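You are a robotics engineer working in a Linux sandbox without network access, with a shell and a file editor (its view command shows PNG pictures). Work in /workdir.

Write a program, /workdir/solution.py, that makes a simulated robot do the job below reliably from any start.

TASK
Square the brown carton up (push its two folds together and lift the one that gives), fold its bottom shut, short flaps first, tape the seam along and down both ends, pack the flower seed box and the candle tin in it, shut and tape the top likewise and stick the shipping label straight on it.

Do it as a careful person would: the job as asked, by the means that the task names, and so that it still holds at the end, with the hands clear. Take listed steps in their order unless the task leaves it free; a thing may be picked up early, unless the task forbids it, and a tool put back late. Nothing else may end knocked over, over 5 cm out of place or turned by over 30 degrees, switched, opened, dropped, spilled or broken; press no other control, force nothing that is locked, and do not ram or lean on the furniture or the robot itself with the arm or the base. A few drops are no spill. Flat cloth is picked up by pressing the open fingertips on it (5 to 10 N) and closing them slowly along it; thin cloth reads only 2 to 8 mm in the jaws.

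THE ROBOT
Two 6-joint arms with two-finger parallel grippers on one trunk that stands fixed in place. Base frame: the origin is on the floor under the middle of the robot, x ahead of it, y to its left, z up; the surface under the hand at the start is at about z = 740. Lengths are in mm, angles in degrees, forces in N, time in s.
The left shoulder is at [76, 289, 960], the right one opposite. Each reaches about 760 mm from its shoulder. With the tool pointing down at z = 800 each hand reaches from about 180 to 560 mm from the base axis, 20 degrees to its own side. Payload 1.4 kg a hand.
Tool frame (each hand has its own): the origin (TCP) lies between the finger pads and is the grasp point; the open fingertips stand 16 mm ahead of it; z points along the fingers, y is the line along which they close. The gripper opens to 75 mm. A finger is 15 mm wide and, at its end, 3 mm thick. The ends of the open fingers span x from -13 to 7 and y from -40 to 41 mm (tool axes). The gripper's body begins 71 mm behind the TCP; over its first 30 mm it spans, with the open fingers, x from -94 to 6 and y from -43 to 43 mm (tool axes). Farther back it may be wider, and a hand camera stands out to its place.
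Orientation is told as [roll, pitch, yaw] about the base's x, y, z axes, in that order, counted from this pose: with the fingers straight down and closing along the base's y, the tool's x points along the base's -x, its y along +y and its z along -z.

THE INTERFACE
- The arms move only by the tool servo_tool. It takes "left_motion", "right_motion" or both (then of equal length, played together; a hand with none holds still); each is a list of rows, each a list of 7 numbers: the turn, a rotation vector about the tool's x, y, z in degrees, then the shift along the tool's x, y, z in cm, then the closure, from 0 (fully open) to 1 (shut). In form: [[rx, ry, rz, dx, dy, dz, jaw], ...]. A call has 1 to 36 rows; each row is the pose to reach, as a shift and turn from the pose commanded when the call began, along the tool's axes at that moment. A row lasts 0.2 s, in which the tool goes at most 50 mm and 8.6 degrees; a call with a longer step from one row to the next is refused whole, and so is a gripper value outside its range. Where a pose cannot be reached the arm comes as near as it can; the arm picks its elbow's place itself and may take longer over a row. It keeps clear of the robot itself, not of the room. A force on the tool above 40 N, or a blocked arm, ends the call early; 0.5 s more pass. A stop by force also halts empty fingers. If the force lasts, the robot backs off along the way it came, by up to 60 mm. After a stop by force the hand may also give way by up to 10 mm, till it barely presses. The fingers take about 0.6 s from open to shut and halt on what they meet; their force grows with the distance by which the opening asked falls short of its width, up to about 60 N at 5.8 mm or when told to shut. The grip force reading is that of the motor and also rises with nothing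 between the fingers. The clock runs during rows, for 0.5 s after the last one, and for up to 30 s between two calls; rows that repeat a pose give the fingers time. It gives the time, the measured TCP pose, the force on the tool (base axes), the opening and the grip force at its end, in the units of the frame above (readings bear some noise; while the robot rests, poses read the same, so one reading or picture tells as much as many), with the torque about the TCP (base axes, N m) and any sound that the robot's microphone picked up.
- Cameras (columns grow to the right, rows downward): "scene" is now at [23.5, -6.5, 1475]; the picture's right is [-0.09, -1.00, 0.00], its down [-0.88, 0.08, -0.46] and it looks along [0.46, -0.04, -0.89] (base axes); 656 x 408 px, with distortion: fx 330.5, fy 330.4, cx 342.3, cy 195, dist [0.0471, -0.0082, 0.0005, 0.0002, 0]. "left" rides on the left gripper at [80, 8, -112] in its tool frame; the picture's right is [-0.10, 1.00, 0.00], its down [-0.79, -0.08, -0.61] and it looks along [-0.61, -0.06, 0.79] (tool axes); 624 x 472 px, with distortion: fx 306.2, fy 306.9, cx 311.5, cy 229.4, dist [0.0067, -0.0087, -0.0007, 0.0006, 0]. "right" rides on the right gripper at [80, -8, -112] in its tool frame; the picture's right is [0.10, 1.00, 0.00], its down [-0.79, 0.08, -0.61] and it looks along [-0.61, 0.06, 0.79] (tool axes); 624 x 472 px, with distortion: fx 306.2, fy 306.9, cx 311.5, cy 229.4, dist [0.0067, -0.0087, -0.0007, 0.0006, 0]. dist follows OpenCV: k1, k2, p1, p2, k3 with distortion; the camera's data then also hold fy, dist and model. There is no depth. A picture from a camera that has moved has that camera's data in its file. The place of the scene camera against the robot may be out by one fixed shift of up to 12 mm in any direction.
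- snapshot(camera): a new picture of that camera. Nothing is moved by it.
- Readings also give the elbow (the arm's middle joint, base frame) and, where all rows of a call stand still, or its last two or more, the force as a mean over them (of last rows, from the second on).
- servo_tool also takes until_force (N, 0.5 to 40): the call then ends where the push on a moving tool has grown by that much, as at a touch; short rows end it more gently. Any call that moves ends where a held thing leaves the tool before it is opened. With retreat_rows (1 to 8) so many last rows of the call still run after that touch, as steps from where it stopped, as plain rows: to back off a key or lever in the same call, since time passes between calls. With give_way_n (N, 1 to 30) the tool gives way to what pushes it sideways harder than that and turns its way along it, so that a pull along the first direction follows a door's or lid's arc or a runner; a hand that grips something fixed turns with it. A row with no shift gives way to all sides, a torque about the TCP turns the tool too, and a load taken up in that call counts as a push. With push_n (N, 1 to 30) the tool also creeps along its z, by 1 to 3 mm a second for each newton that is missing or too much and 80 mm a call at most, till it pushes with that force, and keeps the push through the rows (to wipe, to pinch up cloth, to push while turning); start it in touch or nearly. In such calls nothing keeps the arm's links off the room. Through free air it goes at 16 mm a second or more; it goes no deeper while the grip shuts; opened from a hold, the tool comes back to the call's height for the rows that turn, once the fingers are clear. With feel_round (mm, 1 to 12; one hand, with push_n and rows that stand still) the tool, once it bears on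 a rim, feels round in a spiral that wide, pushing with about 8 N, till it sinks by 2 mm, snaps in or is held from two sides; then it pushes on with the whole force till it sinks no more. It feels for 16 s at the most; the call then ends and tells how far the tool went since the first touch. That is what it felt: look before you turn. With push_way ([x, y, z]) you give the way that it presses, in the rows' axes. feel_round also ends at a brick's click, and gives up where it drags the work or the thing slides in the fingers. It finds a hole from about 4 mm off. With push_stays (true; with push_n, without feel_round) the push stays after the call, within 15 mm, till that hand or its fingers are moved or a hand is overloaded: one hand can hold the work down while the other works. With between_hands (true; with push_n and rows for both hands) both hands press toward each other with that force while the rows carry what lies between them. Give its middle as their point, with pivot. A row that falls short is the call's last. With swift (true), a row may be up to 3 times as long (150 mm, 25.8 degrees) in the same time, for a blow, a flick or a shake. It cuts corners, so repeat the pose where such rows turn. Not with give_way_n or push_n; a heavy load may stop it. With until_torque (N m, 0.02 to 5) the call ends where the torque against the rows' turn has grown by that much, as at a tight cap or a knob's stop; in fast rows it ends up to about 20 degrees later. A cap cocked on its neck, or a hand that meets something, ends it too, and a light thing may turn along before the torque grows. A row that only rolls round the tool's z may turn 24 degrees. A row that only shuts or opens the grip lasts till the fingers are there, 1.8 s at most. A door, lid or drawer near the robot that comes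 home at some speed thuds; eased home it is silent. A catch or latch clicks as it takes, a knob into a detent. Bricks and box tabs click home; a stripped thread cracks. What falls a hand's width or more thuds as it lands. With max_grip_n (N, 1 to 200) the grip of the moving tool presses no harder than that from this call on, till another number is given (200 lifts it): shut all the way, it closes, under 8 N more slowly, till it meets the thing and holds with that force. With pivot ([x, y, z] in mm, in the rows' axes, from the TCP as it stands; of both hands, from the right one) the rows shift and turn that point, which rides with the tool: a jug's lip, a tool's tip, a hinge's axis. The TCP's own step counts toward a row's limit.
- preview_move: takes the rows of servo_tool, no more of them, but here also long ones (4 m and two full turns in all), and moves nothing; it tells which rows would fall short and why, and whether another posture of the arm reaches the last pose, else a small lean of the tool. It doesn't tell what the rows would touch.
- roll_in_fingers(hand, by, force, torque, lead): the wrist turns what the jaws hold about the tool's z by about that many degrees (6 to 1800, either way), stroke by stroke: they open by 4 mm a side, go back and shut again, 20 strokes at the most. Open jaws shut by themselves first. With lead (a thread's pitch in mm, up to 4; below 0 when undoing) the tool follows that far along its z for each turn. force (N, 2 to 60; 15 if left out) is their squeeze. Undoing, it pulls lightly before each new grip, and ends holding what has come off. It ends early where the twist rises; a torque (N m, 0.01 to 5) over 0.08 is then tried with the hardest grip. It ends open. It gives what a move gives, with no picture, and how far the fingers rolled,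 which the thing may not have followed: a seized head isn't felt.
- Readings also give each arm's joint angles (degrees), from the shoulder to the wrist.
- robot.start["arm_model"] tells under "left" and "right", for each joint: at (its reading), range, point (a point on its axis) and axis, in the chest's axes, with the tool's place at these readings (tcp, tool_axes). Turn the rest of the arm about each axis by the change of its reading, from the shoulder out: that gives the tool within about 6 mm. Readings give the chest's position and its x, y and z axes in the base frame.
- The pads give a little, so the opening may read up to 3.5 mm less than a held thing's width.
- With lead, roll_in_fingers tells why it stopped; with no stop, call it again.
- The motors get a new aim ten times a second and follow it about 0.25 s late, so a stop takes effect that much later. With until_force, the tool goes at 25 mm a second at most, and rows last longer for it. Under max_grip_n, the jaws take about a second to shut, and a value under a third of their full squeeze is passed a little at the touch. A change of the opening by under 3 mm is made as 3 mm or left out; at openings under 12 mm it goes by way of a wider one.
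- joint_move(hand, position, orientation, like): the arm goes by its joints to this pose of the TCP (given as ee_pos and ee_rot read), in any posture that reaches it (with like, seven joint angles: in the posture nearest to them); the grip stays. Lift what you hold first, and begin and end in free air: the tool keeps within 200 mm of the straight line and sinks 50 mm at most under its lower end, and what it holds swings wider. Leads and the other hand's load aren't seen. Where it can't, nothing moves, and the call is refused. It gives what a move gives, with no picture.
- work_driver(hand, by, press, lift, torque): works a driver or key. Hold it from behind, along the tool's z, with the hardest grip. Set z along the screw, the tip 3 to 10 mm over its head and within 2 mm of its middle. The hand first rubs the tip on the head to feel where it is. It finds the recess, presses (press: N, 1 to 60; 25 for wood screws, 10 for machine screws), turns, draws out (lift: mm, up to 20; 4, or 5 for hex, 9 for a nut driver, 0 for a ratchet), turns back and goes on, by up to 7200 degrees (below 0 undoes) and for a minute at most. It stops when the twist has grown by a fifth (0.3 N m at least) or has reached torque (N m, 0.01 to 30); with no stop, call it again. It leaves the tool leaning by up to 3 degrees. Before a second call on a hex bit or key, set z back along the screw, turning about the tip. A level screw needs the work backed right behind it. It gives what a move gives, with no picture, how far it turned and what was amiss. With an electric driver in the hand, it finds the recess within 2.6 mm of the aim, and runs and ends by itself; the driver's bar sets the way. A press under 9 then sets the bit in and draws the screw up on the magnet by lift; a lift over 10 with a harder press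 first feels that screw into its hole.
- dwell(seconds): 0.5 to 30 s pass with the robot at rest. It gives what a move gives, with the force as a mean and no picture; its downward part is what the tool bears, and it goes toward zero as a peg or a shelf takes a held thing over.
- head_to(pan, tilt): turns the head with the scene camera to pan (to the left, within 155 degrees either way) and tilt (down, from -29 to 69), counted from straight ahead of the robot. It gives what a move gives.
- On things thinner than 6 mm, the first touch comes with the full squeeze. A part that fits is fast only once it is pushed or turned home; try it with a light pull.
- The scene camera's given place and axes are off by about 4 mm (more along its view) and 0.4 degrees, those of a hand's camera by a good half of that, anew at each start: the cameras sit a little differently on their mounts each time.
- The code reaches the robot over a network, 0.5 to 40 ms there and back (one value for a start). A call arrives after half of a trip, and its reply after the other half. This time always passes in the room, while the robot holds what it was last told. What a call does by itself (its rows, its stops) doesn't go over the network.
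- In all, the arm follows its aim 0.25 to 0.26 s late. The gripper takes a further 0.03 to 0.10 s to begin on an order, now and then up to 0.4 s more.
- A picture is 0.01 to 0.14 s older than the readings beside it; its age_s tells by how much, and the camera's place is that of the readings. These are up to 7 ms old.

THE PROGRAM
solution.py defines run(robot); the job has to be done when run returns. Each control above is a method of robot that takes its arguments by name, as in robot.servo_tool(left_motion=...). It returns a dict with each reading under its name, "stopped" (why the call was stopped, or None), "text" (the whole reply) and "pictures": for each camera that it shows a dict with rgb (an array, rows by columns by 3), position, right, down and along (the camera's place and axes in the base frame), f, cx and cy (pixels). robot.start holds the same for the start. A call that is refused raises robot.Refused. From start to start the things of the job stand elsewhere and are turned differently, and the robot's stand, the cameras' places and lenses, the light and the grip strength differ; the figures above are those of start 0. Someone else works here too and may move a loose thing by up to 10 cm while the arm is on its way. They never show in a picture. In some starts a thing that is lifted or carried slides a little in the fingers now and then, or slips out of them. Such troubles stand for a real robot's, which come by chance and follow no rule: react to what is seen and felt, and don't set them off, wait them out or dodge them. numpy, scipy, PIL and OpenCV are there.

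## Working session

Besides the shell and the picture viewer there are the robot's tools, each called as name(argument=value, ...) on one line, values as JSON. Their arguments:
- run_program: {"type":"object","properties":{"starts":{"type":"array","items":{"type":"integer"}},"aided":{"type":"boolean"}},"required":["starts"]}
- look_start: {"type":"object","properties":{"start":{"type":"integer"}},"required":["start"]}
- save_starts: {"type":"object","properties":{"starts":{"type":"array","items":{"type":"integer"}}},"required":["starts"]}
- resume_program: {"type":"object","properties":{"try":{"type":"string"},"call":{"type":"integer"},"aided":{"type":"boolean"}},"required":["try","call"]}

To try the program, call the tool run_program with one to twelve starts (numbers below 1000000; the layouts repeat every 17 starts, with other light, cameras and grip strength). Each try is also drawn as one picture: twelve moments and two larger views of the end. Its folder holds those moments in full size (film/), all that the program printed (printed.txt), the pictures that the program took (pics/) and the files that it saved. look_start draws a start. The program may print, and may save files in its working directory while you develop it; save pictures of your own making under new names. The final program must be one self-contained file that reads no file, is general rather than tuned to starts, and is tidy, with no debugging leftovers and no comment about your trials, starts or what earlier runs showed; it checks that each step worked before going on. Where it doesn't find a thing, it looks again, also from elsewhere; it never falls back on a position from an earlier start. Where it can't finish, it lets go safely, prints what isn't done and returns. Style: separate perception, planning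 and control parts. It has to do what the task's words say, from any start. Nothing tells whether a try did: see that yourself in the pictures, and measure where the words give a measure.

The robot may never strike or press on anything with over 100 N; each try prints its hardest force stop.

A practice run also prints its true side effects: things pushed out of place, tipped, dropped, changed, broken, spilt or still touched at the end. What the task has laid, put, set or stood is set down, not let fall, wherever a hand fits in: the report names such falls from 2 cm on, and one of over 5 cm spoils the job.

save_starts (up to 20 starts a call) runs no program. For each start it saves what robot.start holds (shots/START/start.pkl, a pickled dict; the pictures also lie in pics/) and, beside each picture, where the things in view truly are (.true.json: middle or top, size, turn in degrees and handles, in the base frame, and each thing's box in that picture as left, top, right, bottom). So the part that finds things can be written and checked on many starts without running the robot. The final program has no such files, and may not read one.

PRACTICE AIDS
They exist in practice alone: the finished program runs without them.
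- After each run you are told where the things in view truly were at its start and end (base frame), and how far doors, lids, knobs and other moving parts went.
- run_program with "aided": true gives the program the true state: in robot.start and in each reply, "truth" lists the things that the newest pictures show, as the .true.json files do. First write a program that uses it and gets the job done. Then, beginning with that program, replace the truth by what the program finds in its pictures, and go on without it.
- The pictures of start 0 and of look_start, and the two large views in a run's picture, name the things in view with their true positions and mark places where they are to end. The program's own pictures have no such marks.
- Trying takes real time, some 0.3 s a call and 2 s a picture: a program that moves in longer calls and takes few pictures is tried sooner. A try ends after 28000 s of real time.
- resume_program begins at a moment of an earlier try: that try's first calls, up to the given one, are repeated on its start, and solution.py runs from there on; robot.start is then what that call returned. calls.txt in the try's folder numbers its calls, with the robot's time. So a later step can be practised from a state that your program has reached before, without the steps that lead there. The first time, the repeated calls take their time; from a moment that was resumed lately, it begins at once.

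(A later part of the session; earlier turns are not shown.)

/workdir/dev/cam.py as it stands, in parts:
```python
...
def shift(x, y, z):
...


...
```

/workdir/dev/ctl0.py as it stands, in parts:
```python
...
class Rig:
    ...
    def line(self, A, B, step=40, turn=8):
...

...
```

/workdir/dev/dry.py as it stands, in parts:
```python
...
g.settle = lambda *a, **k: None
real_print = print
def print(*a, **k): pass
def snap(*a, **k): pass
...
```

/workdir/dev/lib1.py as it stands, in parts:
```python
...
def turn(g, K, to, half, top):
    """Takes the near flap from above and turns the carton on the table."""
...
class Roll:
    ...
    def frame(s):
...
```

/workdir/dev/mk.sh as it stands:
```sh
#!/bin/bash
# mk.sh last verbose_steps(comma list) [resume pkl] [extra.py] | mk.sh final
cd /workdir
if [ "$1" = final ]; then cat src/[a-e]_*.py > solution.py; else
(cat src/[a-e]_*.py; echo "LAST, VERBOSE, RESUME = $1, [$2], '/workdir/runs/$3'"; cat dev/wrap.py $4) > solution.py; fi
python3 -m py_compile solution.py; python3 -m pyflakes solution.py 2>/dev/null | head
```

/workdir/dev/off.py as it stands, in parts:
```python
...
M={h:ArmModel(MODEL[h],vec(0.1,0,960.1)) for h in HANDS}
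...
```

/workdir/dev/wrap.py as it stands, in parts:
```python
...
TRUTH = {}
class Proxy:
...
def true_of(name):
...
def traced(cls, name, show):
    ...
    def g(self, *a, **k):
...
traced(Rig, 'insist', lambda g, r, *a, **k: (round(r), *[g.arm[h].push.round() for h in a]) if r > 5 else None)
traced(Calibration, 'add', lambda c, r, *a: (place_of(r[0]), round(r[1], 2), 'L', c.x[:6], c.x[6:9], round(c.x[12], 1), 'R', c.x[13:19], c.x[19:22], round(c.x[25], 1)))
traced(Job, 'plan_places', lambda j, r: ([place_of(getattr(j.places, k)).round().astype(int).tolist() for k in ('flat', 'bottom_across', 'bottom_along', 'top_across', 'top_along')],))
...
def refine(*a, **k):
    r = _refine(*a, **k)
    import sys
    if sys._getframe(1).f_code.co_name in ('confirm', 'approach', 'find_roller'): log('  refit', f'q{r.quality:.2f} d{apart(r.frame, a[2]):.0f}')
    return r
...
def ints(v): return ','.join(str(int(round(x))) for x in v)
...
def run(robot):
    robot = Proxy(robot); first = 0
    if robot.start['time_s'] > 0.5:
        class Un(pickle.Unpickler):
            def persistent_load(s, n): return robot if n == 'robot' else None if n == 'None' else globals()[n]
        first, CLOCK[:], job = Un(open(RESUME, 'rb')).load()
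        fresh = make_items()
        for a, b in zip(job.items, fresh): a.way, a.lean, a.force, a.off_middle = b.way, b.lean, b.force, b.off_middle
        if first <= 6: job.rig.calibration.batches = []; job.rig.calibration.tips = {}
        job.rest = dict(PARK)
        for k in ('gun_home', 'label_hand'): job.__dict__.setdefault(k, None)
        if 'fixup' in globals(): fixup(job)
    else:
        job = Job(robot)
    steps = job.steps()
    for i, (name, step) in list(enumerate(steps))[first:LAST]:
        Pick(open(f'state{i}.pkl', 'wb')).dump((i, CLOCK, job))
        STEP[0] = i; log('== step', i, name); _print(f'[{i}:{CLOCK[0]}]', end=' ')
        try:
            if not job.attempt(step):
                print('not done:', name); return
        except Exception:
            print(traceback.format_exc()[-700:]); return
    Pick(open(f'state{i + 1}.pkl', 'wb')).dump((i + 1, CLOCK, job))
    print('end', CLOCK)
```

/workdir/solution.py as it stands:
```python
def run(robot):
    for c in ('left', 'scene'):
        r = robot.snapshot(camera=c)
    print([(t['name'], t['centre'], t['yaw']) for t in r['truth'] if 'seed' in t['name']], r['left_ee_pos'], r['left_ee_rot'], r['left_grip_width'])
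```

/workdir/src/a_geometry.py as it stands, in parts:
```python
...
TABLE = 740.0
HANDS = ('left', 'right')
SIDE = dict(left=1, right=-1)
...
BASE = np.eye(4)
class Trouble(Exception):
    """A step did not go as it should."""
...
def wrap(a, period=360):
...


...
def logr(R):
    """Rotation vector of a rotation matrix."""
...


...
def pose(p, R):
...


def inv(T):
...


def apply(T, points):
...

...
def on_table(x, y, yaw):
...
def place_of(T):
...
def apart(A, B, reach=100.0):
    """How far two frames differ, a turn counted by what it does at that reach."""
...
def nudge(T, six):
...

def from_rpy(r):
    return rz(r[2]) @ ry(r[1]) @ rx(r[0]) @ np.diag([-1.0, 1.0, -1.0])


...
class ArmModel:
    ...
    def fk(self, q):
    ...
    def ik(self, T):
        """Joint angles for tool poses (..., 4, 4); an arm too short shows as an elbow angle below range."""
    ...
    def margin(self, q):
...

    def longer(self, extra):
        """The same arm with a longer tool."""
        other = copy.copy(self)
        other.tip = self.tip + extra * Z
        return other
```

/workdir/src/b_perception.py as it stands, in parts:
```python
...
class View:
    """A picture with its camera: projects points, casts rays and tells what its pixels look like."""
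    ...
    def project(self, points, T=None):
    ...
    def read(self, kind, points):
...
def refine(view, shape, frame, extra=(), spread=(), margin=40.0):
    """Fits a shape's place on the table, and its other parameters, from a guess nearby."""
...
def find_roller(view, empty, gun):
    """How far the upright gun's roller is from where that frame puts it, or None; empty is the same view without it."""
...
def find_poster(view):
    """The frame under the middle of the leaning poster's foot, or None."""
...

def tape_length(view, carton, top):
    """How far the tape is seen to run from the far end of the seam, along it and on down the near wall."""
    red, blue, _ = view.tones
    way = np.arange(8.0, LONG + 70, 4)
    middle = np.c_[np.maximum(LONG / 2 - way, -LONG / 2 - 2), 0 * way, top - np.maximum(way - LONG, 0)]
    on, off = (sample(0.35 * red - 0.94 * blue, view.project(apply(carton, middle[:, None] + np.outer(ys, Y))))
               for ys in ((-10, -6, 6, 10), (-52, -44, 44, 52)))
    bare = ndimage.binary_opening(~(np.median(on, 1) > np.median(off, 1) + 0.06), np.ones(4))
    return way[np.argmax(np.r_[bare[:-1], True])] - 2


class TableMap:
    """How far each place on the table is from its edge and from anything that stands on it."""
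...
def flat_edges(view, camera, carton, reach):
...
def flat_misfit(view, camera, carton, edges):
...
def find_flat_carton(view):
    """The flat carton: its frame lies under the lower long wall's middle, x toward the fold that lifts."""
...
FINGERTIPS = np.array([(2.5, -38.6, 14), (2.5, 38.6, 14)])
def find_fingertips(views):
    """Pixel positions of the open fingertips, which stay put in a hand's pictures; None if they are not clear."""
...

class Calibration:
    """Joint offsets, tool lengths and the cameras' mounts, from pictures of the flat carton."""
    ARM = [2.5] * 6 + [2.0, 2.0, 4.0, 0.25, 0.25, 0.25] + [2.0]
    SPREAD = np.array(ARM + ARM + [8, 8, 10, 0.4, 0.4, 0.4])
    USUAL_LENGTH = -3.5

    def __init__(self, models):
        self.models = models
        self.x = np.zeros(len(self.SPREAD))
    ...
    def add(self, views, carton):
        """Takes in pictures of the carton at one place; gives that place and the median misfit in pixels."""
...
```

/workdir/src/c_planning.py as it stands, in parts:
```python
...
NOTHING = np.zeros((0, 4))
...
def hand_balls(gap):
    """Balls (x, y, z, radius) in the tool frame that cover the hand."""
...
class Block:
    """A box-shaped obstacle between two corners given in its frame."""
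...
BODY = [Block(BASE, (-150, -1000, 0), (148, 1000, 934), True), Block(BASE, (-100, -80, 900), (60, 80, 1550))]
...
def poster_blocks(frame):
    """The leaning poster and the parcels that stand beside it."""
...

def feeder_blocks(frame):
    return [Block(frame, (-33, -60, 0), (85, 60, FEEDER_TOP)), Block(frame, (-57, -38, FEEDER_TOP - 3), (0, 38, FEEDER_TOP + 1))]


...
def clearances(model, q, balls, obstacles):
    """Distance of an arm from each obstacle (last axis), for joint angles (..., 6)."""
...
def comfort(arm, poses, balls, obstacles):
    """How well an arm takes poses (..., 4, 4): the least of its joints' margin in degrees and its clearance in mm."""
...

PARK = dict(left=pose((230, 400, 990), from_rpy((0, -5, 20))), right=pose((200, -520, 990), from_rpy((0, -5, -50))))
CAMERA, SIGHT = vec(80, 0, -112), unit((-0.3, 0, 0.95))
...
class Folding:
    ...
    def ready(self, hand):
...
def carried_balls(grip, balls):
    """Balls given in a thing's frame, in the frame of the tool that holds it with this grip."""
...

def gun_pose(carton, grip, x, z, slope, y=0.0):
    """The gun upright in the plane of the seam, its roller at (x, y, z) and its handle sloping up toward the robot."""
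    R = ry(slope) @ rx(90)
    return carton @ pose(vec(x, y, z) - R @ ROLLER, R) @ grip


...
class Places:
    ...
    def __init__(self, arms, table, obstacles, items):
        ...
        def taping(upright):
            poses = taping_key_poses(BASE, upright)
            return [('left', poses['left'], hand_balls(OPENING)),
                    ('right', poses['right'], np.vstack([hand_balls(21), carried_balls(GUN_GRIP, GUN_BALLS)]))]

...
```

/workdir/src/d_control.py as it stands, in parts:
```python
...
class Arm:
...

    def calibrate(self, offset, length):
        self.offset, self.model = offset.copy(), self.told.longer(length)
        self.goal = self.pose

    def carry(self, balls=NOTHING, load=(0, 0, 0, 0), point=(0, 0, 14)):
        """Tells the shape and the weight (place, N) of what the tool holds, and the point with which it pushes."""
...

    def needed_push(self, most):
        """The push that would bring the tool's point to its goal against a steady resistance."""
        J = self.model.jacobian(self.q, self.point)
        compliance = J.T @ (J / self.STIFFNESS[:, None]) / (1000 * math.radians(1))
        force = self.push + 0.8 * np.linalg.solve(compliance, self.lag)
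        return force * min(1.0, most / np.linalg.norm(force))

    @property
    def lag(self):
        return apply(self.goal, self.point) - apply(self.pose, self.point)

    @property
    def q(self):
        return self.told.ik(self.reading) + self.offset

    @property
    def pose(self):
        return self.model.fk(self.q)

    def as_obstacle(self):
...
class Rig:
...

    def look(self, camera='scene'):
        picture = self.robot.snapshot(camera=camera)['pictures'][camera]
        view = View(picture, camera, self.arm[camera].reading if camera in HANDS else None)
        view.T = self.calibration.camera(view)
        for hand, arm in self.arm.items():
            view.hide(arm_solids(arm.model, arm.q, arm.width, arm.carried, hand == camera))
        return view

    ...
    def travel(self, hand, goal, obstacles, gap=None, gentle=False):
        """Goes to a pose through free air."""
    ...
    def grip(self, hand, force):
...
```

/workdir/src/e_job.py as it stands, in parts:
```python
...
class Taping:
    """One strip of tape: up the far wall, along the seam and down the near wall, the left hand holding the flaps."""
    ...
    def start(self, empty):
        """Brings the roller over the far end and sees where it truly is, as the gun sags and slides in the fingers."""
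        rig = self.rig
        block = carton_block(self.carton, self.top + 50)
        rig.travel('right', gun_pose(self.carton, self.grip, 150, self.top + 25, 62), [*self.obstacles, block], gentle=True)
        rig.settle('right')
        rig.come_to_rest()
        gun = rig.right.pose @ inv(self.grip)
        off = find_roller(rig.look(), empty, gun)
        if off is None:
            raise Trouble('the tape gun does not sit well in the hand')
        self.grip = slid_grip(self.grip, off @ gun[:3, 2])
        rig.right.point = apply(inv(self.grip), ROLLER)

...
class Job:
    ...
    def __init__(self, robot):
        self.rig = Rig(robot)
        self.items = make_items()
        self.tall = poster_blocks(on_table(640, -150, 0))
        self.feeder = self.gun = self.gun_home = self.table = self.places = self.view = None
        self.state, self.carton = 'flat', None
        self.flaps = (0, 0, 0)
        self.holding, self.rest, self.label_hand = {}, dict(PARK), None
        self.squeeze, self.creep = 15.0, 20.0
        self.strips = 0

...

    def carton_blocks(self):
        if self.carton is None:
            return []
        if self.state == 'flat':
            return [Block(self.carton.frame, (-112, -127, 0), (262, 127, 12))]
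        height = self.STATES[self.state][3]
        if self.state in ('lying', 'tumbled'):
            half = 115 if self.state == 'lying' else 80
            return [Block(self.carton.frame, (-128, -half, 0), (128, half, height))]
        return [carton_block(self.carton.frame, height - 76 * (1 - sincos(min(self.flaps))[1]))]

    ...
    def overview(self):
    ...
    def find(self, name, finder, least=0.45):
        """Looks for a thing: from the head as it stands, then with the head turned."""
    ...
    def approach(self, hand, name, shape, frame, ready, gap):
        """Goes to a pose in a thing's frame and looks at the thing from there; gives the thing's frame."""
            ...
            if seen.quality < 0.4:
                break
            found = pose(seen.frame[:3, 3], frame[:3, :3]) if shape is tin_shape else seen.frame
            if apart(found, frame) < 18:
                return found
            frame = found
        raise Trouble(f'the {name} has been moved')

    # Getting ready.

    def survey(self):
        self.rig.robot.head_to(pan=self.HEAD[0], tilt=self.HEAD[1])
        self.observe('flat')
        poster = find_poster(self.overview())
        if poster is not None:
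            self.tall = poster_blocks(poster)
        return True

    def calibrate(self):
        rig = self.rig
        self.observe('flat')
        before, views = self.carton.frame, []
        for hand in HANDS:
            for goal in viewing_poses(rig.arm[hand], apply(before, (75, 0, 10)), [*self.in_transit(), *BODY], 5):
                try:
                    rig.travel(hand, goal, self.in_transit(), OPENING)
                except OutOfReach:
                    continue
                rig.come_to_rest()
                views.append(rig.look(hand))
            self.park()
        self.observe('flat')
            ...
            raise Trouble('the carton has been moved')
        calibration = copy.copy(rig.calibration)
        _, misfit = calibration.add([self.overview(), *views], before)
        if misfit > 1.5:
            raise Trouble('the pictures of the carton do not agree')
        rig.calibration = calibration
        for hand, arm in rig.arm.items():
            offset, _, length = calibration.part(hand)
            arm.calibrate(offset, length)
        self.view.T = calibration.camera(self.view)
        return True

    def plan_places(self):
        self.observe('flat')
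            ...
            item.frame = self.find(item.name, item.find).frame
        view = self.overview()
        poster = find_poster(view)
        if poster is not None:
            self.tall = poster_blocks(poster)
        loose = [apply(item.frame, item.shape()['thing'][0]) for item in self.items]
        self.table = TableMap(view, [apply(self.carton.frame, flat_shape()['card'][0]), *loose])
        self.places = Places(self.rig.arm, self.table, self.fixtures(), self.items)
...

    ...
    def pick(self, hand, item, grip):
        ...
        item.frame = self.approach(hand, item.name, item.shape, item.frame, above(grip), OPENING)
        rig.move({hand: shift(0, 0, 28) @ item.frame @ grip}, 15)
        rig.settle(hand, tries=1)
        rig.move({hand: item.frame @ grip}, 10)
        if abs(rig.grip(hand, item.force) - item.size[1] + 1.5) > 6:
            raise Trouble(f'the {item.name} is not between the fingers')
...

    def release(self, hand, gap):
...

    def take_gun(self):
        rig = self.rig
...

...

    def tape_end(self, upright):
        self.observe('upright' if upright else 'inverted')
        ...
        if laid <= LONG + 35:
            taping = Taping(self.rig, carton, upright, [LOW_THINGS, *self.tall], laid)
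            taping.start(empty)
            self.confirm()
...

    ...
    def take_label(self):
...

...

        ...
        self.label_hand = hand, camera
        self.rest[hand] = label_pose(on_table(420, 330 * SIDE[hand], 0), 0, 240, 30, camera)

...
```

```bash
cd /workdir; cat tmp/cal3.py tmp/cal4.py tmp/cal9.py; cat dev/off.py; ls runs | tail -12; ls runs/069_start17 | head -30; ls runs/069_start17/pics | wc -l; ls -la tmp/cal.pkl
```

```text
exec(open('dev/off.py').read())
D=pickle.load(open('tmp/cal.pkl','rb'))
def six(A,B): d=inv(A)@B; return np.r_[d[:3,3],logr(d[:3,:3])]
R={}
for run,(c,ts) in D.items():
    rows=[]
    for bi,(vs,p,es) in enumerate(c.batches):
        K=on_table(*p)
        for v,e in zip(vs,es):
            C=c.camera(v)
            s=least_squares(lambda y:np.r_[flat_misfit(v,nudge(C,y),K,e),y/[30,30,30,6,6,6]],np.zeros(6),loss='cauchy',f_scale=0.7)
            rel=inv(K)@nudge(C,s.x); cov=np.linalg.inv(s.jac.T@s.jac)
            rows.append((bi,v.name,v.tool,v.told,rel,cov,len(e[0]),np.median(np.abs(s.fun))))
    R[run]=(c,ts,rows)
pickle.dump(R,open('tmp/cal3.pkl','wb'))
for r in R['069_start19'][2]: print(r[1],r[6],round(r[7],2),np.sqrt(np.diag(r[5])).round(2), R['069_start19'][0].models[r[1]].ik(r[2]).round() if r[1]!='scene' else '')
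exec(open('dev/off.py').read())
R=pickle.load(open('tmp/cal3.pkl','rb'))
def six(A,B): d=inv(A)@B; return np.r_[d[:3,3],logr(d[:3,:3])]
def fit(run,sq,infl,fixed,nb=9,spread=None,scene=1.0):
    c,ts,rows=R[run]; ts=ts[:nb]; rows=[r for r in rows if r[0]<nb]; S=c.SPREAD if spread is None else spread
    W=[]
    for bi,n,tool,told,rel,cov,_,_ in rows:
        C=cov*infl**2*(scene**2 if n=='scene' else 1)
        if n!='scene':
            m=c.models[n]; q=m.ik(tool); mount=inv(tool)@told
            J=np.array([six(m.fk(q)@mount,m.fk(q+d)@mount) for d in 0.1*np.eye(6)])*10
            C=C+J.T@np.diag(np.broadcast_to(sq,6)**2)@J
        W.append(np.linalg.cholesky(np.linalg.inv(C)).T)
    p0=np.array([place_of(t) for t in ts]); sc=np.array([0.4,0.4,0.4] if fixed else [40,40,6])
    class V: pass
    vs=[]
    for r in rows: v=V(); v.name,v.tool,v.told=r[1:4]; vs.append(v)
    def f(y):
        x=y[:32]*S; P=[on_table(*p) for p in p0+y[32:].reshape(-1,3)*sc]
        tips=[(v.project(apply(v.tool,FINGERTIPS),nudge(v.told,c.part(h,x)[1]))-px).ravel()/0.8 for h,(v,px) in c.tips.items()]
        return np.concatenate([w@six(P[r[0]]@r[4],c.camera(v,x)) for w,r,v in zip(W,rows,vs)]+tips+[y])
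    s=least_squares(f,np.r_[c.x/S,np.zeros(3*len(ts))],max_nfev=6)
    H=s.jac.T@s.jac; ev=2*s.cost+np.linalg.slogdet(H)[1]-2*sum(np.log(np.diag(w)).sum() for w in W)
    return s,ev,s.x[-3:]*sc,np.sqrt(np.diag(np.linalg.inv(H))[-3:])*sc
if __name__=='__main__':
  for sq,infl in ((0.01,1),(0.01,3),(0.1,1),(0.1,2),(0.2,1),(0.2,2),(0.4,1)):
    a=[fit(r,sq,infl,True) for r in R]; b=[fit(r,sq,infl,False) for r in R]
    print(sq,infl,'ev',round(sum(x[1] for x in a)),round(sum(x[1] for x in b)),*[x[2].round() for x in b],'sd',b[1][3],flush=True)
exec(open('dev/off.py').read())
L,idx,n=pickle.load(open('tmp/cal5.pkl','rb')); R=pickle.load(open('tmp/cal3.pkl','rb'))
from scipy.linalg import block_diag
BASE_=dict(off=[.9,.7,.7,2,2,3]*2,mt=[2,2,4]*2,mr=.25,len=2,ss=[8,8,10],sr=.4,K=.4,sq=.08,infl=.9,bs=[2.5,2.5,2.5]*2,scale=0.7,ref=(310,270,920,0),mscale=-1.6,mbs=(-2,0,-6))
def ev(nb=2,**k):
    p={**BASE_,**k}; s=np.zeros(n); mu=np.zeros(n); A=np.eye(n)
    for a in idx: s[idx[a]]=p.get(a,0)
    mu[idx['scale']]=p['mscale']; mu[idx['bs']]=np.tile(p['mbs'],2)
    for i,h in enumerate(HANDS):
        x,y,z,pt=p['ref']; q=M[h].ik(pose((x,y*SIDE[h],z),from_rpy((0,-pt,0))))
        A[idx['bs'].start+3*i:idx['bs'].start+3*i+3,6*i:6*i+6]=-M[h].jacobian(q).T
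    tot=[];X=[]
    for (r,J,covs,Jq,_),run in zip(L.values(),L):
        N=block_diag(*[c*p['infl']**2+j.T@j*p['sq']**2 for c,j in zip(covs,Jq)]); N=block_diag(N,np.eye(len(r)-len(N)))
        keep=np.r_[np.repeat([row[0]<nb for row in R[run][2]],6),np.ones(len(r)-6*len(covs),bool)]
        r,J,N=(r+J@mu)[keep],(J@A)[keep],N[keep][:,keep]
        C=N+(J*s**2)@J.T; a=np.linalg.solve(C,r); tot.append(r@a+np.linalg.slogdet(C)[1]); X.append(mu-A@(s**2*(J.T@a)))
    return np.array(tot),np.array(X)
def zerr(X):
    return np.array([[(M[h].fk(M[h].ik(T)+x[6*i:6*i+6])@shift(0,0,x[idx['len']][i]-3.5))[2,3]+x[idx['bs']][3*i+2]-T[2,3] for i,h in enumerate(HANDS) for T in [pose((400,-100,780),dipped(heading_from(type('a',(),dict(model=M[h])),(400,-100)),65))]] for x in X]).ravel()

if __name__=='__main__':
  b=ev()[0].sum()
  for k,vs in dict(ref=[(250,300,900,0),(380,300,900,0),(310,200,920,0)],bs=(1.5,),off=([.6,.5,.6,2,2,3]*2,),mbs=[(0,0,-6),(-2,0,-3)],mscale=(-1,-2.2),scale=(0,)).items():
    print(k,*[f'{v}: {ev(**{k:v})[0].sum()-b:.0f};' for v in vs])
  free=[40,40,6]*2
  for nb in (1,2):
    for k in (dict(),dict(scale=0),dict(scale=0,mscale=0,mbs=(0,0,0)),dict(scale=0,mscale=0,mbs=(0,0,-3))):
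      E=ev(nb,K=free,**k)[1]; print(nb,list(k),*[x[idx['K']][:3].round() for x in E],'z',zerr(E).round())
  E=np.zeros((6,n))
  for x,(c,_,_) in zip(E,R.values()): x[:12]=np.r_[c.x[:6],c.x[13:19]]; x[idx['len']]=c.x[[12,25]]
  print('old z',zerr(E).round())
import pickle, json, glob, sys, os, time
for f in sorted(glob.glob('/workdir/src/[a-e]_*.py')): exec(compile(open(f).read(), f, 'exec'))
exec(open('/workdir/dev/model.py').read())
np.set_printoptions(precision=1,suppress=True,linewidth=170)
M={h:ArmModel(MODEL[h],vec(0.1,0,960.1)) for h in HANDS}
_b=open('/workdir/dev/base.py').read(); exec(_b[_b.index('def loadpic'):])
def draw(v,items,zoom=1,box=None):
    im=cv2.resize(v.rgb,None,fx=zoom,fy=zoom,interpolation=cv2.INTER_CUBIC)
    for layers,frame in items:
        for kind,solids in layers.items():
            m=np.zeros(im.shape[:2],np.uint8)
            for s in solids: cv2.fillConvexPoly(m,cv2.convexHull((((v.project(apply(frame,s))+.5)*zoom-.5)*16).astype(np.int32)),1,shift=4)
            im[(m-cv2.erode(m,np.ones((3,3),np.uint8),borderValue=1))>0]=dict(card=(255,0,0),thing=(0,0,255),green=(255,255,0)).get(kind,(255,0,255))
    if box is not None: im=im[int(box[1]*zoom):int(box[3]*zoom),int(box[0]*zoom):int(box[2]*zoom)]
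    return im.copy()
def crop(v,layers,frame,size=330,pad=12):
    p=v.project(apply(frame,np.vstack([s for ss in layers.values() for s in ss]))); c=(p.min(0)+p.max(0))/2; r=np.ptp(p,axis=0).max()/2+pad
    lo=np.maximum(c-r,0); return draw(v,[(layers,frame)],size/2/r,(*lo,*(lo+2*r)))
class _Un(pickle.Unpickler):
    def persistent_load(s, n): return None if n in ('robot', 'None') else globals()[n]
def loadjob(f): return _Un(open('/workdir/runs/' + f, 'rb')).load()[2]
def sceneview(job, f):
    v = View(loadpic('/workdir/runs/' + f), 'scene'); v.T = job.rig.calibration.camera(v); return v
def calviews(run):
    """batches of (views, true flat carton frame) of a run"""
    import re
    job = loadjob(run + '/state0.pkl'); d = f'/workdir/runs/{run}/pics/'
    mount = {h: inv(job.rig.arm[h].reading) @ View(loadpic(d + f'000_{h}.png'), h).told for h in HANDS}
    fs = sorted(glob.glob(d + '*.png'), key=lambda f: int(os.path.basename(f).split('_')[0]))[3:]
    kinds = ''.join(os.path.basename(f).split('_')[1][0] for f in fs); out = []
    truths = []
    for l in open(f'/workdir/runs/{run}/log.txt'):
        m = re.search(r'c\[(-?\d+), (-?\d+), \d+\] y(-?\d+)', l)
        if m: last = [float(x) for x in m.groups()]
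        if ' add ' in l: truths.append(last)
    for m, t in zip(re.finditer('l{3,}r{3,}s', kinds), truths):
        vs = []
        for f in fs[m.start():m.end()]:
            n = os.path.basename(f)[:-4].split('_')[1]; v = View(loadpic(f), n)
            if n != 'scene': v.tool = v.told @ inv(mount[n])
            vs.append(v)
        out.append((vs[-1:] + vs[:-1], on_table(*t)))
    return job, out
064_start0
065_start0
066_start0
067_start0
068_start15
069_start17
069_start18
069_start19
069_start21
069_start23
069_start30
070_start19
calls.txt
film.png
log.txt
printed.txt
solution.py
state0.pkl
state1.pkl
state10.pkl
state2.pkl
state3.pkl
state4.pkl
state5.pkl
state6.pkl
state7.pkl
state8.pkl
state9.pkl
0
-rw-r--r-- 1 agent agent 399519 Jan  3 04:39 tmp/cal.pklls: cannot access 'runs/069_start17/pics': No such file or directory
```

```bash
cd /workdir; cat tmp/cal5.py tmp/cal1.py tmp/wall.py; ls -d runs/*/pics | head; ls runs/007_start0; ls shots shots/0 pics | head -60
```

```text
exec(open('dev/off.py').read())
R=pickle.load(open('tmp/cal3.pkl','rb'))
def six(A,B): d=inv(A)@B; return np.r_[d[:3,3],logr(d[:3,:3])]
def grav(m,q):
    T,j=m.chain(q+np.vstack([np.zeros(6),0.01*np.eye(6)]))
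    z=1.3*(j[:,0,2]+j[:,1,2])/2+1.0*(j[:,1,2]+j[:,2,2])/2+0.4*j[:,3,2]+0.9*(T[:,2,3]-40*T[:,2,0]-110*T[:,2,2])
    return -(z[1:]-z[0])*100*9.81/1000/math.radians(1)
G=dict(off=12,mt=6,mr=6,len=2,ss=3,sr=3,bs=6,bt=4,link=6,flex=12,gain=12,scale=1,z=1,K=6)
idx={}; n=0
for k,v in G.items(): idx[k]=slice(n,n+v); n+=v
L={}
for run,(c,ts,rows) in R.items():
    p0=np.array([place_of(t) for t in ts])
    pre=[(None,)*3 if r[1]=='scene' else (lambda m:(m.ik(r[2]),grav(m,m.ik(r[2])),inv(r[2])@r[3]))(c.models[r[1]]) for r in rows]
    def f(x):
        g={k:x[s] for k,s in idx.items()}; out=[]
        for (bi,nm,tool,told,rel,cov,_,_),(q,tau,mount) in zip(rows,pre):
            meas=shift(0,0,g['z'][0])@on_table(*(p0[bi]+g['K'][3*bi:3*bi+3]))@pose(rel[:3,3]*(1+g['scale'][0]/100),rel[:3,:3])
            if nm=='scene': C=nudge(told,np.r_[g['ss'],g['sr']])
            else:
                h=HANDS.index(nm); p=lambda k:np.split(g[k],2)[h]; m=copy.copy(c.models[nm]); m.upper+=p('link')[0]; m.fore+=p('link')[1]; m.link+=p('link')[2]
                B=shift(*m.foot)@pose(p('bs'),rotv([*p('bt'),0]))@shift(*-m.foot)
                C=nudge(B@m.fk(q+p('off')+p('flex')*tau*[0,.1,.2,1,1,1]+p('gain')*(q-m.HOME)/100)@shift(0,0,p('len')[0]-3.5)@mount,np.r_[p('mt'),p('mr')])
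            out.append(six(meas,C))
        for h,(v,px) in c.tips.items():
            i=HANDS.index(h); out.append((v.project(apply(v.tool,FINGERTIPS),nudge(v.told,np.r_[g['mt'][3*i:3*i+3],g['mr'][3*i:3*i+3]]))-px).ravel()/0.8)
        return np.concatenate(out)
    x0=np.zeros(n); x0[idx['off']]=np.r_[c.x[:6],c.x[13:19]]
    r0=f(x0); J=np.array([(f(x0+0.05*d)-r0)/0.05 for d in np.eye(n)]).T
    Jq=[]
    for r,(q,tau,mount) in zip(rows,pre):
        Jq.append(np.zeros((6,6)) if q is None else np.array([six(c.models[r[1]].fk(q)@mount,c.models[r[1]].fk(q+d)@mount) for d in 0.1*np.eye(6)])*10)
    L[run]=(r0-J@x0,J,[r[5] for r in rows],Jq,len(ts))
pickle.dump((L,idx,n),open('tmp/cal5.pkl','wb'))
exec(open('dev/off.py').read())
D={}
for run in ('069_start17','069_start19','069_start21','069_start23','063_start0','063_start15'):
    job,bs=calviews(run); c=Calibration({h:a.told for h,a in job.rig.arm.items()})
    for vs,t in bs:
        k,m=c.add(vs,find_flat_carton(vs[0]).frame)
        print(run,place_of(k)-place_of(t),round(m,2),c.x[26:],[round(float(np.median(np.abs(r))),1) for r in c.misfits(np.r_[c.x,np.zeros(3*len(c.batches))])[-len(vs):]])
    for b in c.batches:
        for v in b[0]: v.rgb=v.smooth=v.warm=v.hidden=None; [v.__dict__.pop(k,None) for k in ('maps','tones')]
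    D[run]=(c,[t for _,t in bs])
pickle.dump(D,open('tmp/cal.pkl','wb'))
exec(open('dev/off.py').read())
for st in range(17):
    d=pickle.load(open(f'shots/{st}/start.pkl','rb')); v=View(d['pictures']['scene'],'scene')
    xs,ys=np.arange(150,950,5.),np.arange(100,700,4.)
    g=np.stack(np.broadcast_arrays(xs[:,None],ys[None],TABLE),-1)
    b=ndimage.binary_opening(v.read('table',g)>0.2,np.ones((3,3)))
    e=np.array([ys[np.nonzero(r)[0].max()] if r.any() else np.nan for r in b])
    print(st,[None if np.isnan(e[i]) else int(e[i]) for i in range(10,150,20)])
runs/002_start1/pics
calls.txt
film.png
log.pkl
printed.txt
solution.py
pics:

shots:
0
1
10
11
12
13
14
15
16
2
3
4
5
6
7
8
9

shots/0:
pics
start.pkl
```

```bash
cd /workdir; grep -n -A28 "== step 7" runs/069_start21/log.txt | cut -c1-170; sed -n 150,153p runs/069_start21/calls.txt; cat dev/lg.sh dev/rl.sh; python3 - <<'E'
import pickle
d=pickle.load(open('runs/007_start1/log.pkl','rb'))
print(type(d),len(d)); l=d[0]; print(len(l), type(l[0]), [type(x) for x in l[0]]); 
for x in l[0]:
    print(list(x.keys()) if isinstance(x,dict) else x)
print(d[1].keys()); print(d[2]['brown carton'])
E
```

```text
44:171 222s == step 7 square the carton up
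45-171 222s find carton [ 399.7 -117.5  -94.3] [] q0.80
46-171 222s observe flat
47-171 222s find carton [ 399.7 -117.5  -94.3] [] q0.80
48-179 242s !! trouble: the left hand is held up by something
49-192 255s    pic w=2 c[400, -119, 742] y-94 t0
50-192 255s find carton [ 399.6 -117.3  -94.3] [] q0.81
51-192 255s observe flat
52-192 255s find carton [ 399.6 -117.3  -94.3] [] q0.81
53-200 265s !! trouble: the left hand is held up by something
54-213 278s    pic w=2 c[400, -119, 742] y-94 t0
55-213 278s find carton [ 399.7 -117.3  -94.3] [] q0.81
56-213 278s observe flat
57-213 278s find carton [ 399.7 -117.3  -94.3] [] q0.81
58-221 288s !! trouble: the left hand is held up by something
59-234 300s    pic w=2 c[400, -119, 742] y-94 t0
60-234 300s find carton [ 399.5 -117.3  -94.3] [] q0.81
61-234 300s observe flat
62-234 300s find carton [ 399.5 -117.3  -94.3] [] q0.81
63-243 311s    pic w=2 c[400, -119, 742] y-94 t0
64-243 311s   refit q0.79 d2
65-283 363s    pic c[393, -129, 742] y-95 t0
66-283 363s find carton [ 395.3 -124.7   -5.3] [92.] q0.75
67-283 363s observe lying
68-283 363s == step 8 stand it bottom up
69-283 363s find carton [ 395.1 -124.8   -5.3] [92.] q0.75
70-283 363s observe lying
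71-294 376s    pic w=93 c[393, -129, 742] y-95 t0
72-294 376s   refit q0.75 d0
150 199.3 s servo_tool
151 200.3 s dwell
152 200.3 s snapshot
153 200.3 s preview_move
#!/bin/bash
# lg.sh run [from step] [to step]: compact log
awk -v a="${2:-0}" -v b="${3:-99}" '/== step/{s=$5} s>=a && s<=b' /workdir/runs/$1*/log.txt | sed -E 's/ +/ /g; s/\[ /[/g; s/\. / /g; s/\.\]/]/g' | awk '{k=$0; sub(/^[0-9]+ [0-9]+s /,"",k); if(k!=p) print; p=k}' | cut -c1-200
#!/bin/bash
/workdir/dev/lg.sh $1 $2 $2 | grep -E ' roll |!!' | awk '{$1="";$2="";$3=""; print}' | sed -E 's/^ +//; s/ \[/[/; s/-0([] ])/0\1/g' | tr '\n' ';' | cut -c1-${3:-2600}; echo
<class 'tuple'> 3
14 <class 'dict'> [<class 'str'>, <class 'str'>, <class 'str'>]
h
last
pic
dict_keys(['stopped', 'text', 'taken', 'truth', 'pictures'])
{'name': 'brown carton', 'centre': [474.0, -265.0, 742.0], 'size': [220.0, 101.0, 4.0], 'yaw': -75.0, 'tilt': 0, 'foot_top_z': [740.0, 743.0]}
```

```bash
cd /workdir; cp -r src tmp/src_ctx8; python3 - <<'E'
import re
def sub(f,a,b,n=1):
    s=open(f).read(); assert s.count(a)>=1,(f,a); assert n==0 or s.count(a)==n,(a,s.count(a)); open(f,'w').write(s.replace(a,b))
A,B,C,D,E=['src/'+x for x in ('a_geometry.py','b_perception.py','c_planning.py','d_control.py','e_job.py')]
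sub(A,'''    def longer(self, extra):
        """The same arm with a longer tool."""
        other = copy.copy(self)
        other.tip = self.tip + extra * Z
''','''    def changed(self, move, extra):
        """The same arm with its foot moved and a longer tool."""
        other = copy.copy(self)
        other.foot, other.tip = self.foot + move, self.tip + extra * Z
''')
sub(A,'''def from_rpy(r):''','''def difference(A, B):
    """The shift and the turn that nudge A to B."""
    step = inv(A) @ B
    return np.r_[step[:3, 3], logr(step[:3, :3])]


def from_rpy(r):''')
s=open(B).read()
s=s[:s.index('class Calibration:')]+'''class Sighting:
    """Where a camera is in the flat carton's frame, by the outline in one picture, and how sure that is."""

    def __init__(self, view, camera, carton, reaches, model):
        self.name, self.tool, self.told = view.name, view.tool, view.told
        six = np.zeros(6)
        for reach in reaches:
            edges = flat_edges(view, nudge(camera, six), carton, reach)
            fit = least_squares(lambda y: np.r_[flat_misfit(view, nudge(camera, y), carton, edges), y / [25, 25, 25, 5, 5, 5]],
                                six, loss='cauchy', f_scale=max(reach / 8, 0.7), max_nfev=12)
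            six = fit.x
        self.pose = inv(carton) @ nudge(camera, six)
        self.clear = np.sum(np.abs(fit.fun[:-6]) < 1.5) > 25
        doubt = 0.8 * np.linalg.inv(fit.jac.T @ fit.jac + 1e-4 * np.eye(6))
        if model:
            cameras = model.fk(model.ik(view.tool) + np.vstack([np.zeros(6), 0.08 * np.eye(6)])) @ inv(view.tool) @ view.told
            play = np.array([difference(cameras[0], other) for other in cameras[1:]])
            doubt += play.T @ play
        self.weight = np.linalg.cholesky(np.linalg.inv(doubt)).T

    def misfit(self, camera, carton, size):
        return self.weight @ difference(carton @ pose(self.pose[:3, 3] * size, self.pose[:3, :3]), camera)


class Calibration:
    """Where the arms and the cameras truly are.

    For each arm: joint offsets, the tool's shift in its usual posture, the camera's shift and turn, and the
    tool's extra length. Then the head camera's shift and turn, and the size of the carton's outline.
    """
    USUAL = np.array(2 * ([0] * 6 + [-2, 0, -6] + [0] * 6 + [-3.5]) + [0] * 6 + [0.984])
    SPREAD = np.array(2 * ([0.7, 0.6, 0.65, 2, 2, 3] + [2.2] * 3 + [2, 2, 4] + [0.25] * 3 + [2]) + [8, 8, 10] + [0.4] * 3 + [0.005])
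    TOOL_RISE = 4.0

    def __init__(self, models):
        self.models, self.x = models, self.USUAL
        self.postures = {hand: models[hand].ik(pose((310, 270 * SIDE[hand], 920), from_rpy((0, 0, 0)))) for hand in HANDS}
        self.places, self.batches, self.tips = np.zeros((0, 3)), [], {}

    def arm(self, hand, x, rise=0.0):
        """An arm's true model, its joint offsets, and its camera's shift and turn."""
        part = x[16 * HANDS.index(hand):]
        told, q = self.models[hand], self.postures[hand]
        move = part[6:9] + rise * Z + (told.fk(q) - told.fk(q + part[:6]))[:3, 3]
        return told.changed(move, part[15]), part[:6], part[9:15]

    def camera(self, view, x=None):
        x = self.x if x is None else x
        if view.name == 'scene':
            return nudge(view.told, x[32:38])
        model, offset, mount = self.arm(view.name, x)
        return nudge(model.fk(self.models[view.name].ik(view.tool) + offset) @ inv(view.tool) @ view.told, mount)

    def extended(self, views, carton):
        """A calibration that also takes in these pictures of the carton at one place; and the cameras of those that agree."""
        new = copy.copy(self)
        new.places, new.tips = np.vstack([self.places, place_of(carton)]), dict(self.tips)
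        for hand in HANDS:
            own = [view for view in views if view.name == hand]
            tips = find_fingertips(own) if len(own) > 2 else None
            if tips is not None:
                new.tips[hand] = own[0], tips
        for reaches in (50, 30, 15, 8, 4), (8, 4):
            batch = [Sighting(view, new.camera(view), on_table(*new.places[-1]), reaches[-2:] if view.name == 'scene' else reaches,
                              self.models.get(view.name)) for view in views]
            new.batches = [*self.batches, [sighting for sighting in batch if sighting.clear]]
            new.fit()
        misfits = new.misfits(new.x, new.places)[-len(new.batches[-1]):]
        return new, [sighting.name for sighting, r in zip(new.batches[-1], misfits) if r @ r < 40]

    def misfits(self, x, places):
        return np.reshape([sighting.misfit(self.camera(sighting, x), on_table(*place), x[38])
                           for batch, place in zip(self.batches, places) for sighting in batch], (-1, 6))

    def fit(self):
        def state(y):
            return self.USUAL + y[:39] * self.SPREAD, self.places + y[39:].reshape(-1, 3) * (40, 40, 6)

        def residual(y):
            x, places = state(y)
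            r = self.misfits(x, places)
            size = (r * r).sum(1, keepdims=True) / 25 + 1e-9
            tips = [(view.project(apply(view.tool, FINGERTIPS), nudge(view.told, self.arm(hand, x)[2])) - px).ravel() / 0.8
                    for hand, (view, px) in self.tips.items()]
            return np.concatenate([(r * np.sqrt(np.log1p(size) / size)).ravel(), *tips, y])

        start = np.r_[(self.x - self.USUAL) / self.SPREAD, np.zeros(self.places.size)]
        self.x, self.places = state(least_squares(residual, start, max_nfev=20).x)


'''
open(B,'w').write(s)
sub(B,'''def tape_length(''','''def find_left_edge(view):
    """How far to the left the table is seen to reach."""
    xs, ys = np.arange(300, 900, 5.0), np.arange(200, 600, 4.0)
    bare = view.read('table', np.stack(np.broadcast_arrays(xs[:, None], ys[None], TABLE), -1)) > 0.2
    return np.percentile((ndimage.binary_opening(bare, np.ones((3, 3))) * ys).max(1), 80)


def tape_length(''')
sub(C,'''def feeder_blocks(''','''def wall_block(edge):
    """The wall that may stand beyond the table's left edge."""
    return Block(BASE, (-500, edge + 60, 0), (1500, edge + 500, 2000))


def feeder_blocks(''')
sub(C,"left=pose((230, 400, 990), from_rpy((0, -5, 20)))","left=pose((215, 300, 1000), from_rpy((0, -5, 0)))")
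sub(D,'''    def calibrate(self, offset, length):
        self.offset, self.model = offset.copy(), self.told.longer(length)
''','''    def calibrate(self, calibration):
        self.model, self.offset, _ = calibration.arm(self.name, calibration.x, calibration.TOOL_RISE)
''')
sub(D,'''    def look(self, camera='scene'):
''','''    def look(self, camera='scene', with_loads=False):
        """Takes a picture and blanks the arms in it, and what they carry unless that is to be seen."""
''')
sub(D,"arm.width, arm.carried, hand == camera))","arm.width, NOTHING if with_loads else arm.carried, hand == camera))")
sub(E,"find_roller(rig.look(), empty, gun)","find_roller(rig.look(with_loads=True), empty, gun)")
sub(E,"self.tall = poster_blocks(on_table(640, -150, 0))","self.poster, self.left_edge = on_table(640, -150, 0), 330.0")
sub(E,'''    def carton_blocks(self):''','''    @property
    def tall(self):
        return [*poster_blocks(self.poster), wall_block(self.left_edge)]

    def carton_blocks(self):''')
sub(E,'''        poster = find_poster(self.overview())
        if poster is not None:
            self.tall = poster_blocks(poster)
        return True
''','''        self.find_surroundings()
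        return True

    def find_surroundings(self):
        poster = find_poster(self.overview())
        self.poster = self.poster if poster is None else poster
        self.left_edge = max(self.left_edge, find_left_edge(self.overview()))
''')
sub(E,'''        view = self.overview()
        poster = find_poster(view)
        if poster is not None:
            self.tall = poster_blocks(poster)
''','''        self.find_surroundings()
''')
sub(E,"TableMap(view, [","TableMap(self.overview(), [")
sub(E,'''        calibration = copy.copy(rig.calibration)
        _, misfit = calibration.add([self.overview(), *views], before)
        if misfit > 1.5:
            raise Trouble('the pictures of the carton do not agree')
        rig.calibration = calibration
        for hand, arm in rig.arm.items():
            offset, _, length = calibration.part(hand)
            arm.calibrate(offset, length)
''','''        calibration, agreeing = rig.calibration.extended([self.overview(), *views], before)
        if min(agreeing.count(hand) for hand in HANDS) < 3:
            raise Trouble('the pictures of the carton do not agree')
        rig.calibration = calibration
        for arm in rig.arm.values():
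            arm.calibrate(calibration)
''')
sub('dev/wrap.py',[l for l in open('dev/wrap.py') if l.startswith("traced(Calibration")][0],"traced(Calibration, 'extended', lambda _, r, *a: (lambda c: (c.places[-1] - true_of('brown carton') if TRUTH else c.places[-1], ''.join(n[0] for n in r[1]), 'L', c.x[:6], c.x[6:9], round(c.x[15], 1), 'R', c.x[16:22], c.x[22:25], round(c.x[31], 1), round(c.x[38], 3)))(r[0]))\n")
sub('dev/wrap.py',"job.rig.calibration.batches = []; job.rig.calibration.tips = {}","job.rig.calibration.tips = {}")
E
cat > dev/ed.py <<'E'
def sub(f,a,b,n=1):
    s=open(f).read(); assert s.count(a)>=1,(f,a); assert n==0 or s.count(a)==n,(a,s.count(a)); open(f,'w').write(s.replace(a,b))
def between(f,a,b,new):
    s=open(f).read(); i=s.index(a); j=s.index(b,i+1); open(f,'w').write(s[:i]+new+s[j:])
A,B,C,D,E=['/workdir/src/'+x for x in ('a_geometry.py','b_perception.py','c_planning.py','d_control.py','e_job.py')]
W='/workdir/dev/wrap.py'
E
cat > tmp/t.py <<'E'
exec(open('dev/off.py').read())
for st in (0,1,3,5,6,9,10,14,15):
    log,sc,tr=pickle.load(open(f'runs/007_start{st}/log.pkl','rb'))
    vs=[View(sc['pictures']['scene'],'scene')]
    for e in log:
        h=e['h']; p=e['pic']; p=p['pictures'][h] if 'pictures' in p else p
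        vs.append(View(p,h,pose(e['last'][h+'_ee_pos'],from_rpy(e['last'][h+'_ee_rot']))))
    t=time.time(); c,ag=Calibration(M).extended(vs,find_flat_carton(vs[0]).frame); b=tr['brown carton']
    print(st,round(time.time()-t,1),c.places[-1]-[*b['centre'][:2],b['yaw']],''.join(n[0] for n in ag),c.x[:9],c.x[16:25],round(c.x[38],3),find_left_edge(vs[0]))
for h in HANDS: q=M[h].ik(PARK[h]); print(q,M[h].margin(q),clearances(M[h],q,hand_balls(75),[wall_block(330),*BODY]))
E
python3 tmp/t.py
```

```text
0 11.0 [ 0.1 -0.2 -0.2] srrrrrrrlllllll [-0.6  0.6 -0.  -0.5 -1.6 -1.1 -2.  -1.5 -7.4] [-0.8  0.   1.   0.8 -2.2  4.5 -1.8  1.5 -4.5] 0.982 488.0
1 11.9 [-0.6 -0.7  0.4] srrrrrrrlllll [-0.1 -0.2 -0.3  3.6  0.4  3.  -1.5  0.5 -8.7] [-0.1 -0.6  0.5 -2.3 -0.  -2.7 -3.2  0.  -5.1] 0.976 340.0
3 12.8 [ 0.8 -0.3 -0.3] srrrrrrrlllll [ 0.3  0.3  0.9 -2.9  1.6  1.5 -3.1 -1.3 -7.9] [-0.4 -0.4  0.6  0.1 -0.3  3.1 -1.8  1.2 -3.9] 0.983 388.0
5 14.5 [-0.4  1.4 -0. ] srrrrrrrllll [-0.8  0.3  0.1 -1.2 -1.5  0.1 -2.1 -0.3 -7.6] [-0.3 -0.5  1.  -0.5  0.5 -3.7 -2.5  0.7 -4.8] 0.983 352.0
6 14.5 [-0.4  0.4 -0.8] srrrrrrrlllllll [ 0.1  0.7 -0.2 -2.7  1.1  0.5 -3.6 -1.7 -6.8] [-0.7  0.1  0.6 -2.  -0.1 -1.3 -0.1  1.7 -4.1] 0.979 384.0
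9 12.2 [-0.   1.6 -0.4] srrrrrrrlllllll [ 0.1  0.4  0.2  0.4  0.3 -3.  -2.1 -0.1 -7. ] [-0.2 -0.4  0.9  1.2 -1.   1.9 -1.9  0.4 -3.6] 0.981 340.0
10 13.4 [-2.8 -0.2 -0.5] srrrrrrrllllll [-0.1  1.5 -0.9  3.7 -0.4  0.1 -2.8  0.4 -7.4] [ 0.1  0.1  0.1 -1.9  2.2  1.6 -1.9 -0.2 -5.1] 0.981 436.0
14 12.3 [-1.6  0.1 -0.4] srrrrrrrlllllll [ 0.   0.4  0.1  1.8  0.4 -1.5 -2.3  0.1 -6.5] [ 0.4 -0.4 -0.  -0.7  1.1  3.8 -2.2 -0.1 -5.1] 0.984 336.0
15 12.5 [ 0.4 -0.5  0.4] srrrrrrrlllllll [-0.7 -0.3 -0.1  0.9 -1.9 -1.5 -2.5 -0.9 -6.7] [-1.4  0.3  1.6 -2.4 -3.6  1.1 -1.9  0.8 -4.8] 0.988 496.0
[  0.  -20.4 116.   79.4  90.    0. ] 8.629104398004586 [ 23.5  79.2 165. ]
[-56.8   2.5  99.2  73.4  89.4  -6.8] 14.595854240728372 [655.6  43.3 185.9]
```

```bash
cd /workdir; python3 - <<'E'
exec(open('dev/ed.py').read())
sub(E,'''    # Getting ready.
''','''    def descend(self, hand, name, shape, frame, grip):
        """Lowers the open hand round a thing, with a last look before the fingers pass its top."""
        rig = self.rig
        rig.move({hand: shift(0, 0, 34) @ frame @ grip}, 15)
        rig.settle(hand, tries=1)
        seen = refine(rig.look(hand), shape, frame)
        if seen.quality < 0.35 or apart(seen.frame @ grip, frame @ grip, 0) > 12:
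            raise Trouble(f'the {name} has been moved')
        for height in (11, 0):
            rig.move({hand: shift(0, 0, height) @ frame @ grip}, 10)
            if rig.arm[hand].lag[2] < -9:
                raise Trouble(f'the {hand} hand has come down on something')

    # Getting ready.
''')
sub(E,'''        rig.move({hand: shift(0, 0, 28) @ item.frame @ grip}, 15)
        rig.settle(hand, tries=1)
        rig.move({hand: item.frame @ grip}, 10)
''','''        self.descend(hand, item.name, item.shape, item.frame, grip)
''')
between(E,'    def take_gun(self):','    def tape_end(','''    def gun_way(self):
        """Hand poses that carry the gun level and low from its place to beside the carton, where it is turned upright."""
        beside = on_table(390, self.carton.frame[1, 3] - 250, 0)
        way = shift(0, 0, 35) @ np.array([self.gun_home, *line(self.gun_home, beside, 12, 2)]) @ GUN_GRIP
        ease = comfort(self.rig.right, way, GUN_IN_HAND, [*self.tall, *self.carton_blocks(), *BODY])
        return list(way[:1 + np.argmax(np.r_[ease[1:] < min(ease[0], 6) - 1, True])])

    def take_gun(self):
        rig = self.rig
        self.gun = self.find('tape gun', find_gun).frame
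        self.gun = self.approach('right', 'tape gun', gun_shape, self.gun, shift(0, 0, 80) @ GUN_GRIP, 55)
        self.descend('right', 'tape gun', gun_shape, self.gun, GUN_GRIP)
        rig.settle('right', tries=1)
        if not 12 < rig.grip('right', 200) < 28:
            raise Trouble('the tape gun is not between the fingers')
        self.holding['right'] = None, GUN_GRIP
        self.gun_home = self.gun if self.gun_home is None else self.gun_home
        back = inv(GUN_GRIP)
        rig.right.carry(carried_balls(GUN_GRIP, GUN_BALLS), (*apply(back, (20, -5, 28)), 4.3), apply(back, ROLLER))
        rig.move(dict(right=shift(0, 0, 35) @ self.gun @ GUN_GRIP), 7)

    def carry_gun(self, way):
        """Joins a low way at its nearest pose and follows it."""
        rig = self.rig
        first = np.argmin([apart(rig.right.goal, T) for T in way])
        obstacles = [TABLE_TOP, *self.tall, *feeder_blocks(self.feeder), *self.carton_blocks()]
        rig.travel('right', way[first], obstacles, gentle=True)
        rig.play(dict(right=way[first:]))

    def put_gun_back(self):
        rig = self.rig
        goal = self.gun_home @ GUN_GRIP
        self.carry_gun(self.gun_way()[::-1])
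        rig.settle('right')
        rig.move(dict(right=shift(0, 0, -1) @ goal), 5)
        rig.right.carry()
        rig.move(dict(right=goal), rows=2)
        self.release('right', 45)
        self.gun, self.gun_home = self.gun_home, None
        rig.move(dict(right=shift(0, 0, 80) @ goal), 20)

''')
sub(E,'''            taping = Taping(self.rig, carton, upright, [LOW_THINGS, *self.tall], laid)
''','''            self.carry_gun(self.gun_way())
            taping = Taping(self.rig, carton, upright, [LOW_THINGS, *self.tall], laid)
''')
sub(C,'''def gun_pose(''','''GUN_IN_HAND = np.vstack([hand_balls(21), carried_balls(GUN_GRIP, GUN_BALLS)])


def gun_pose(''')
sub(C,'''            return [('left', poses['left'], hand_balls(OPENING)),
                    ('right', poses['right'], np.vstack([hand_balls(21), carried_balls(GUN_GRIP, GUN_BALLS)]))]''','''            return [('left', poses['left'], hand_balls(OPENING)), ('right', poses['right'], GUN_IN_HAND)]''')
sub(E,"on_table(420, 330 * SIDE[hand], 0)","on_table(420, self.carton.frame[1, 3] + 330 * SIDE[hand], 0)")
sub(W,"('confirm', 'approach', 'find_roller')","('confirm', 'approach', 'descend', 'find_roller')")
sub(W,"_print = print\n","""def touch(g, r, paths, *a, **k):
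    tips = {h: apply(g.arm[h].goal, (1.5, 0, 15))[2] - TABLE for h in paths}
    if len(paths) == 2 and max(tips.values()) < 2 and g.left.push[2] < -1.5:
        return ['TOUCH'] + [round(apply(g.arm[h].pose, (1.5, 0, 15))[2] - TABLE, 1) for h in HANDS]
traced(Rig, 'play', touch)
_settle = Rig.settle
def settle(g, *hs, **k):
    try: _settle(g, *hs, **k)
    except Trouble: log('settle', *[(h, ints(g.arm[h].goal[:3, 3]), 'lag', ints(g.arm[h].lag), ints(g.arm[h].q - g.arm[h].offset)) for h in hs]); raise
Rig.settle = settle
_print = print
""")
E
dev/mk.sh 17 ""
```

```text
(no output)
```

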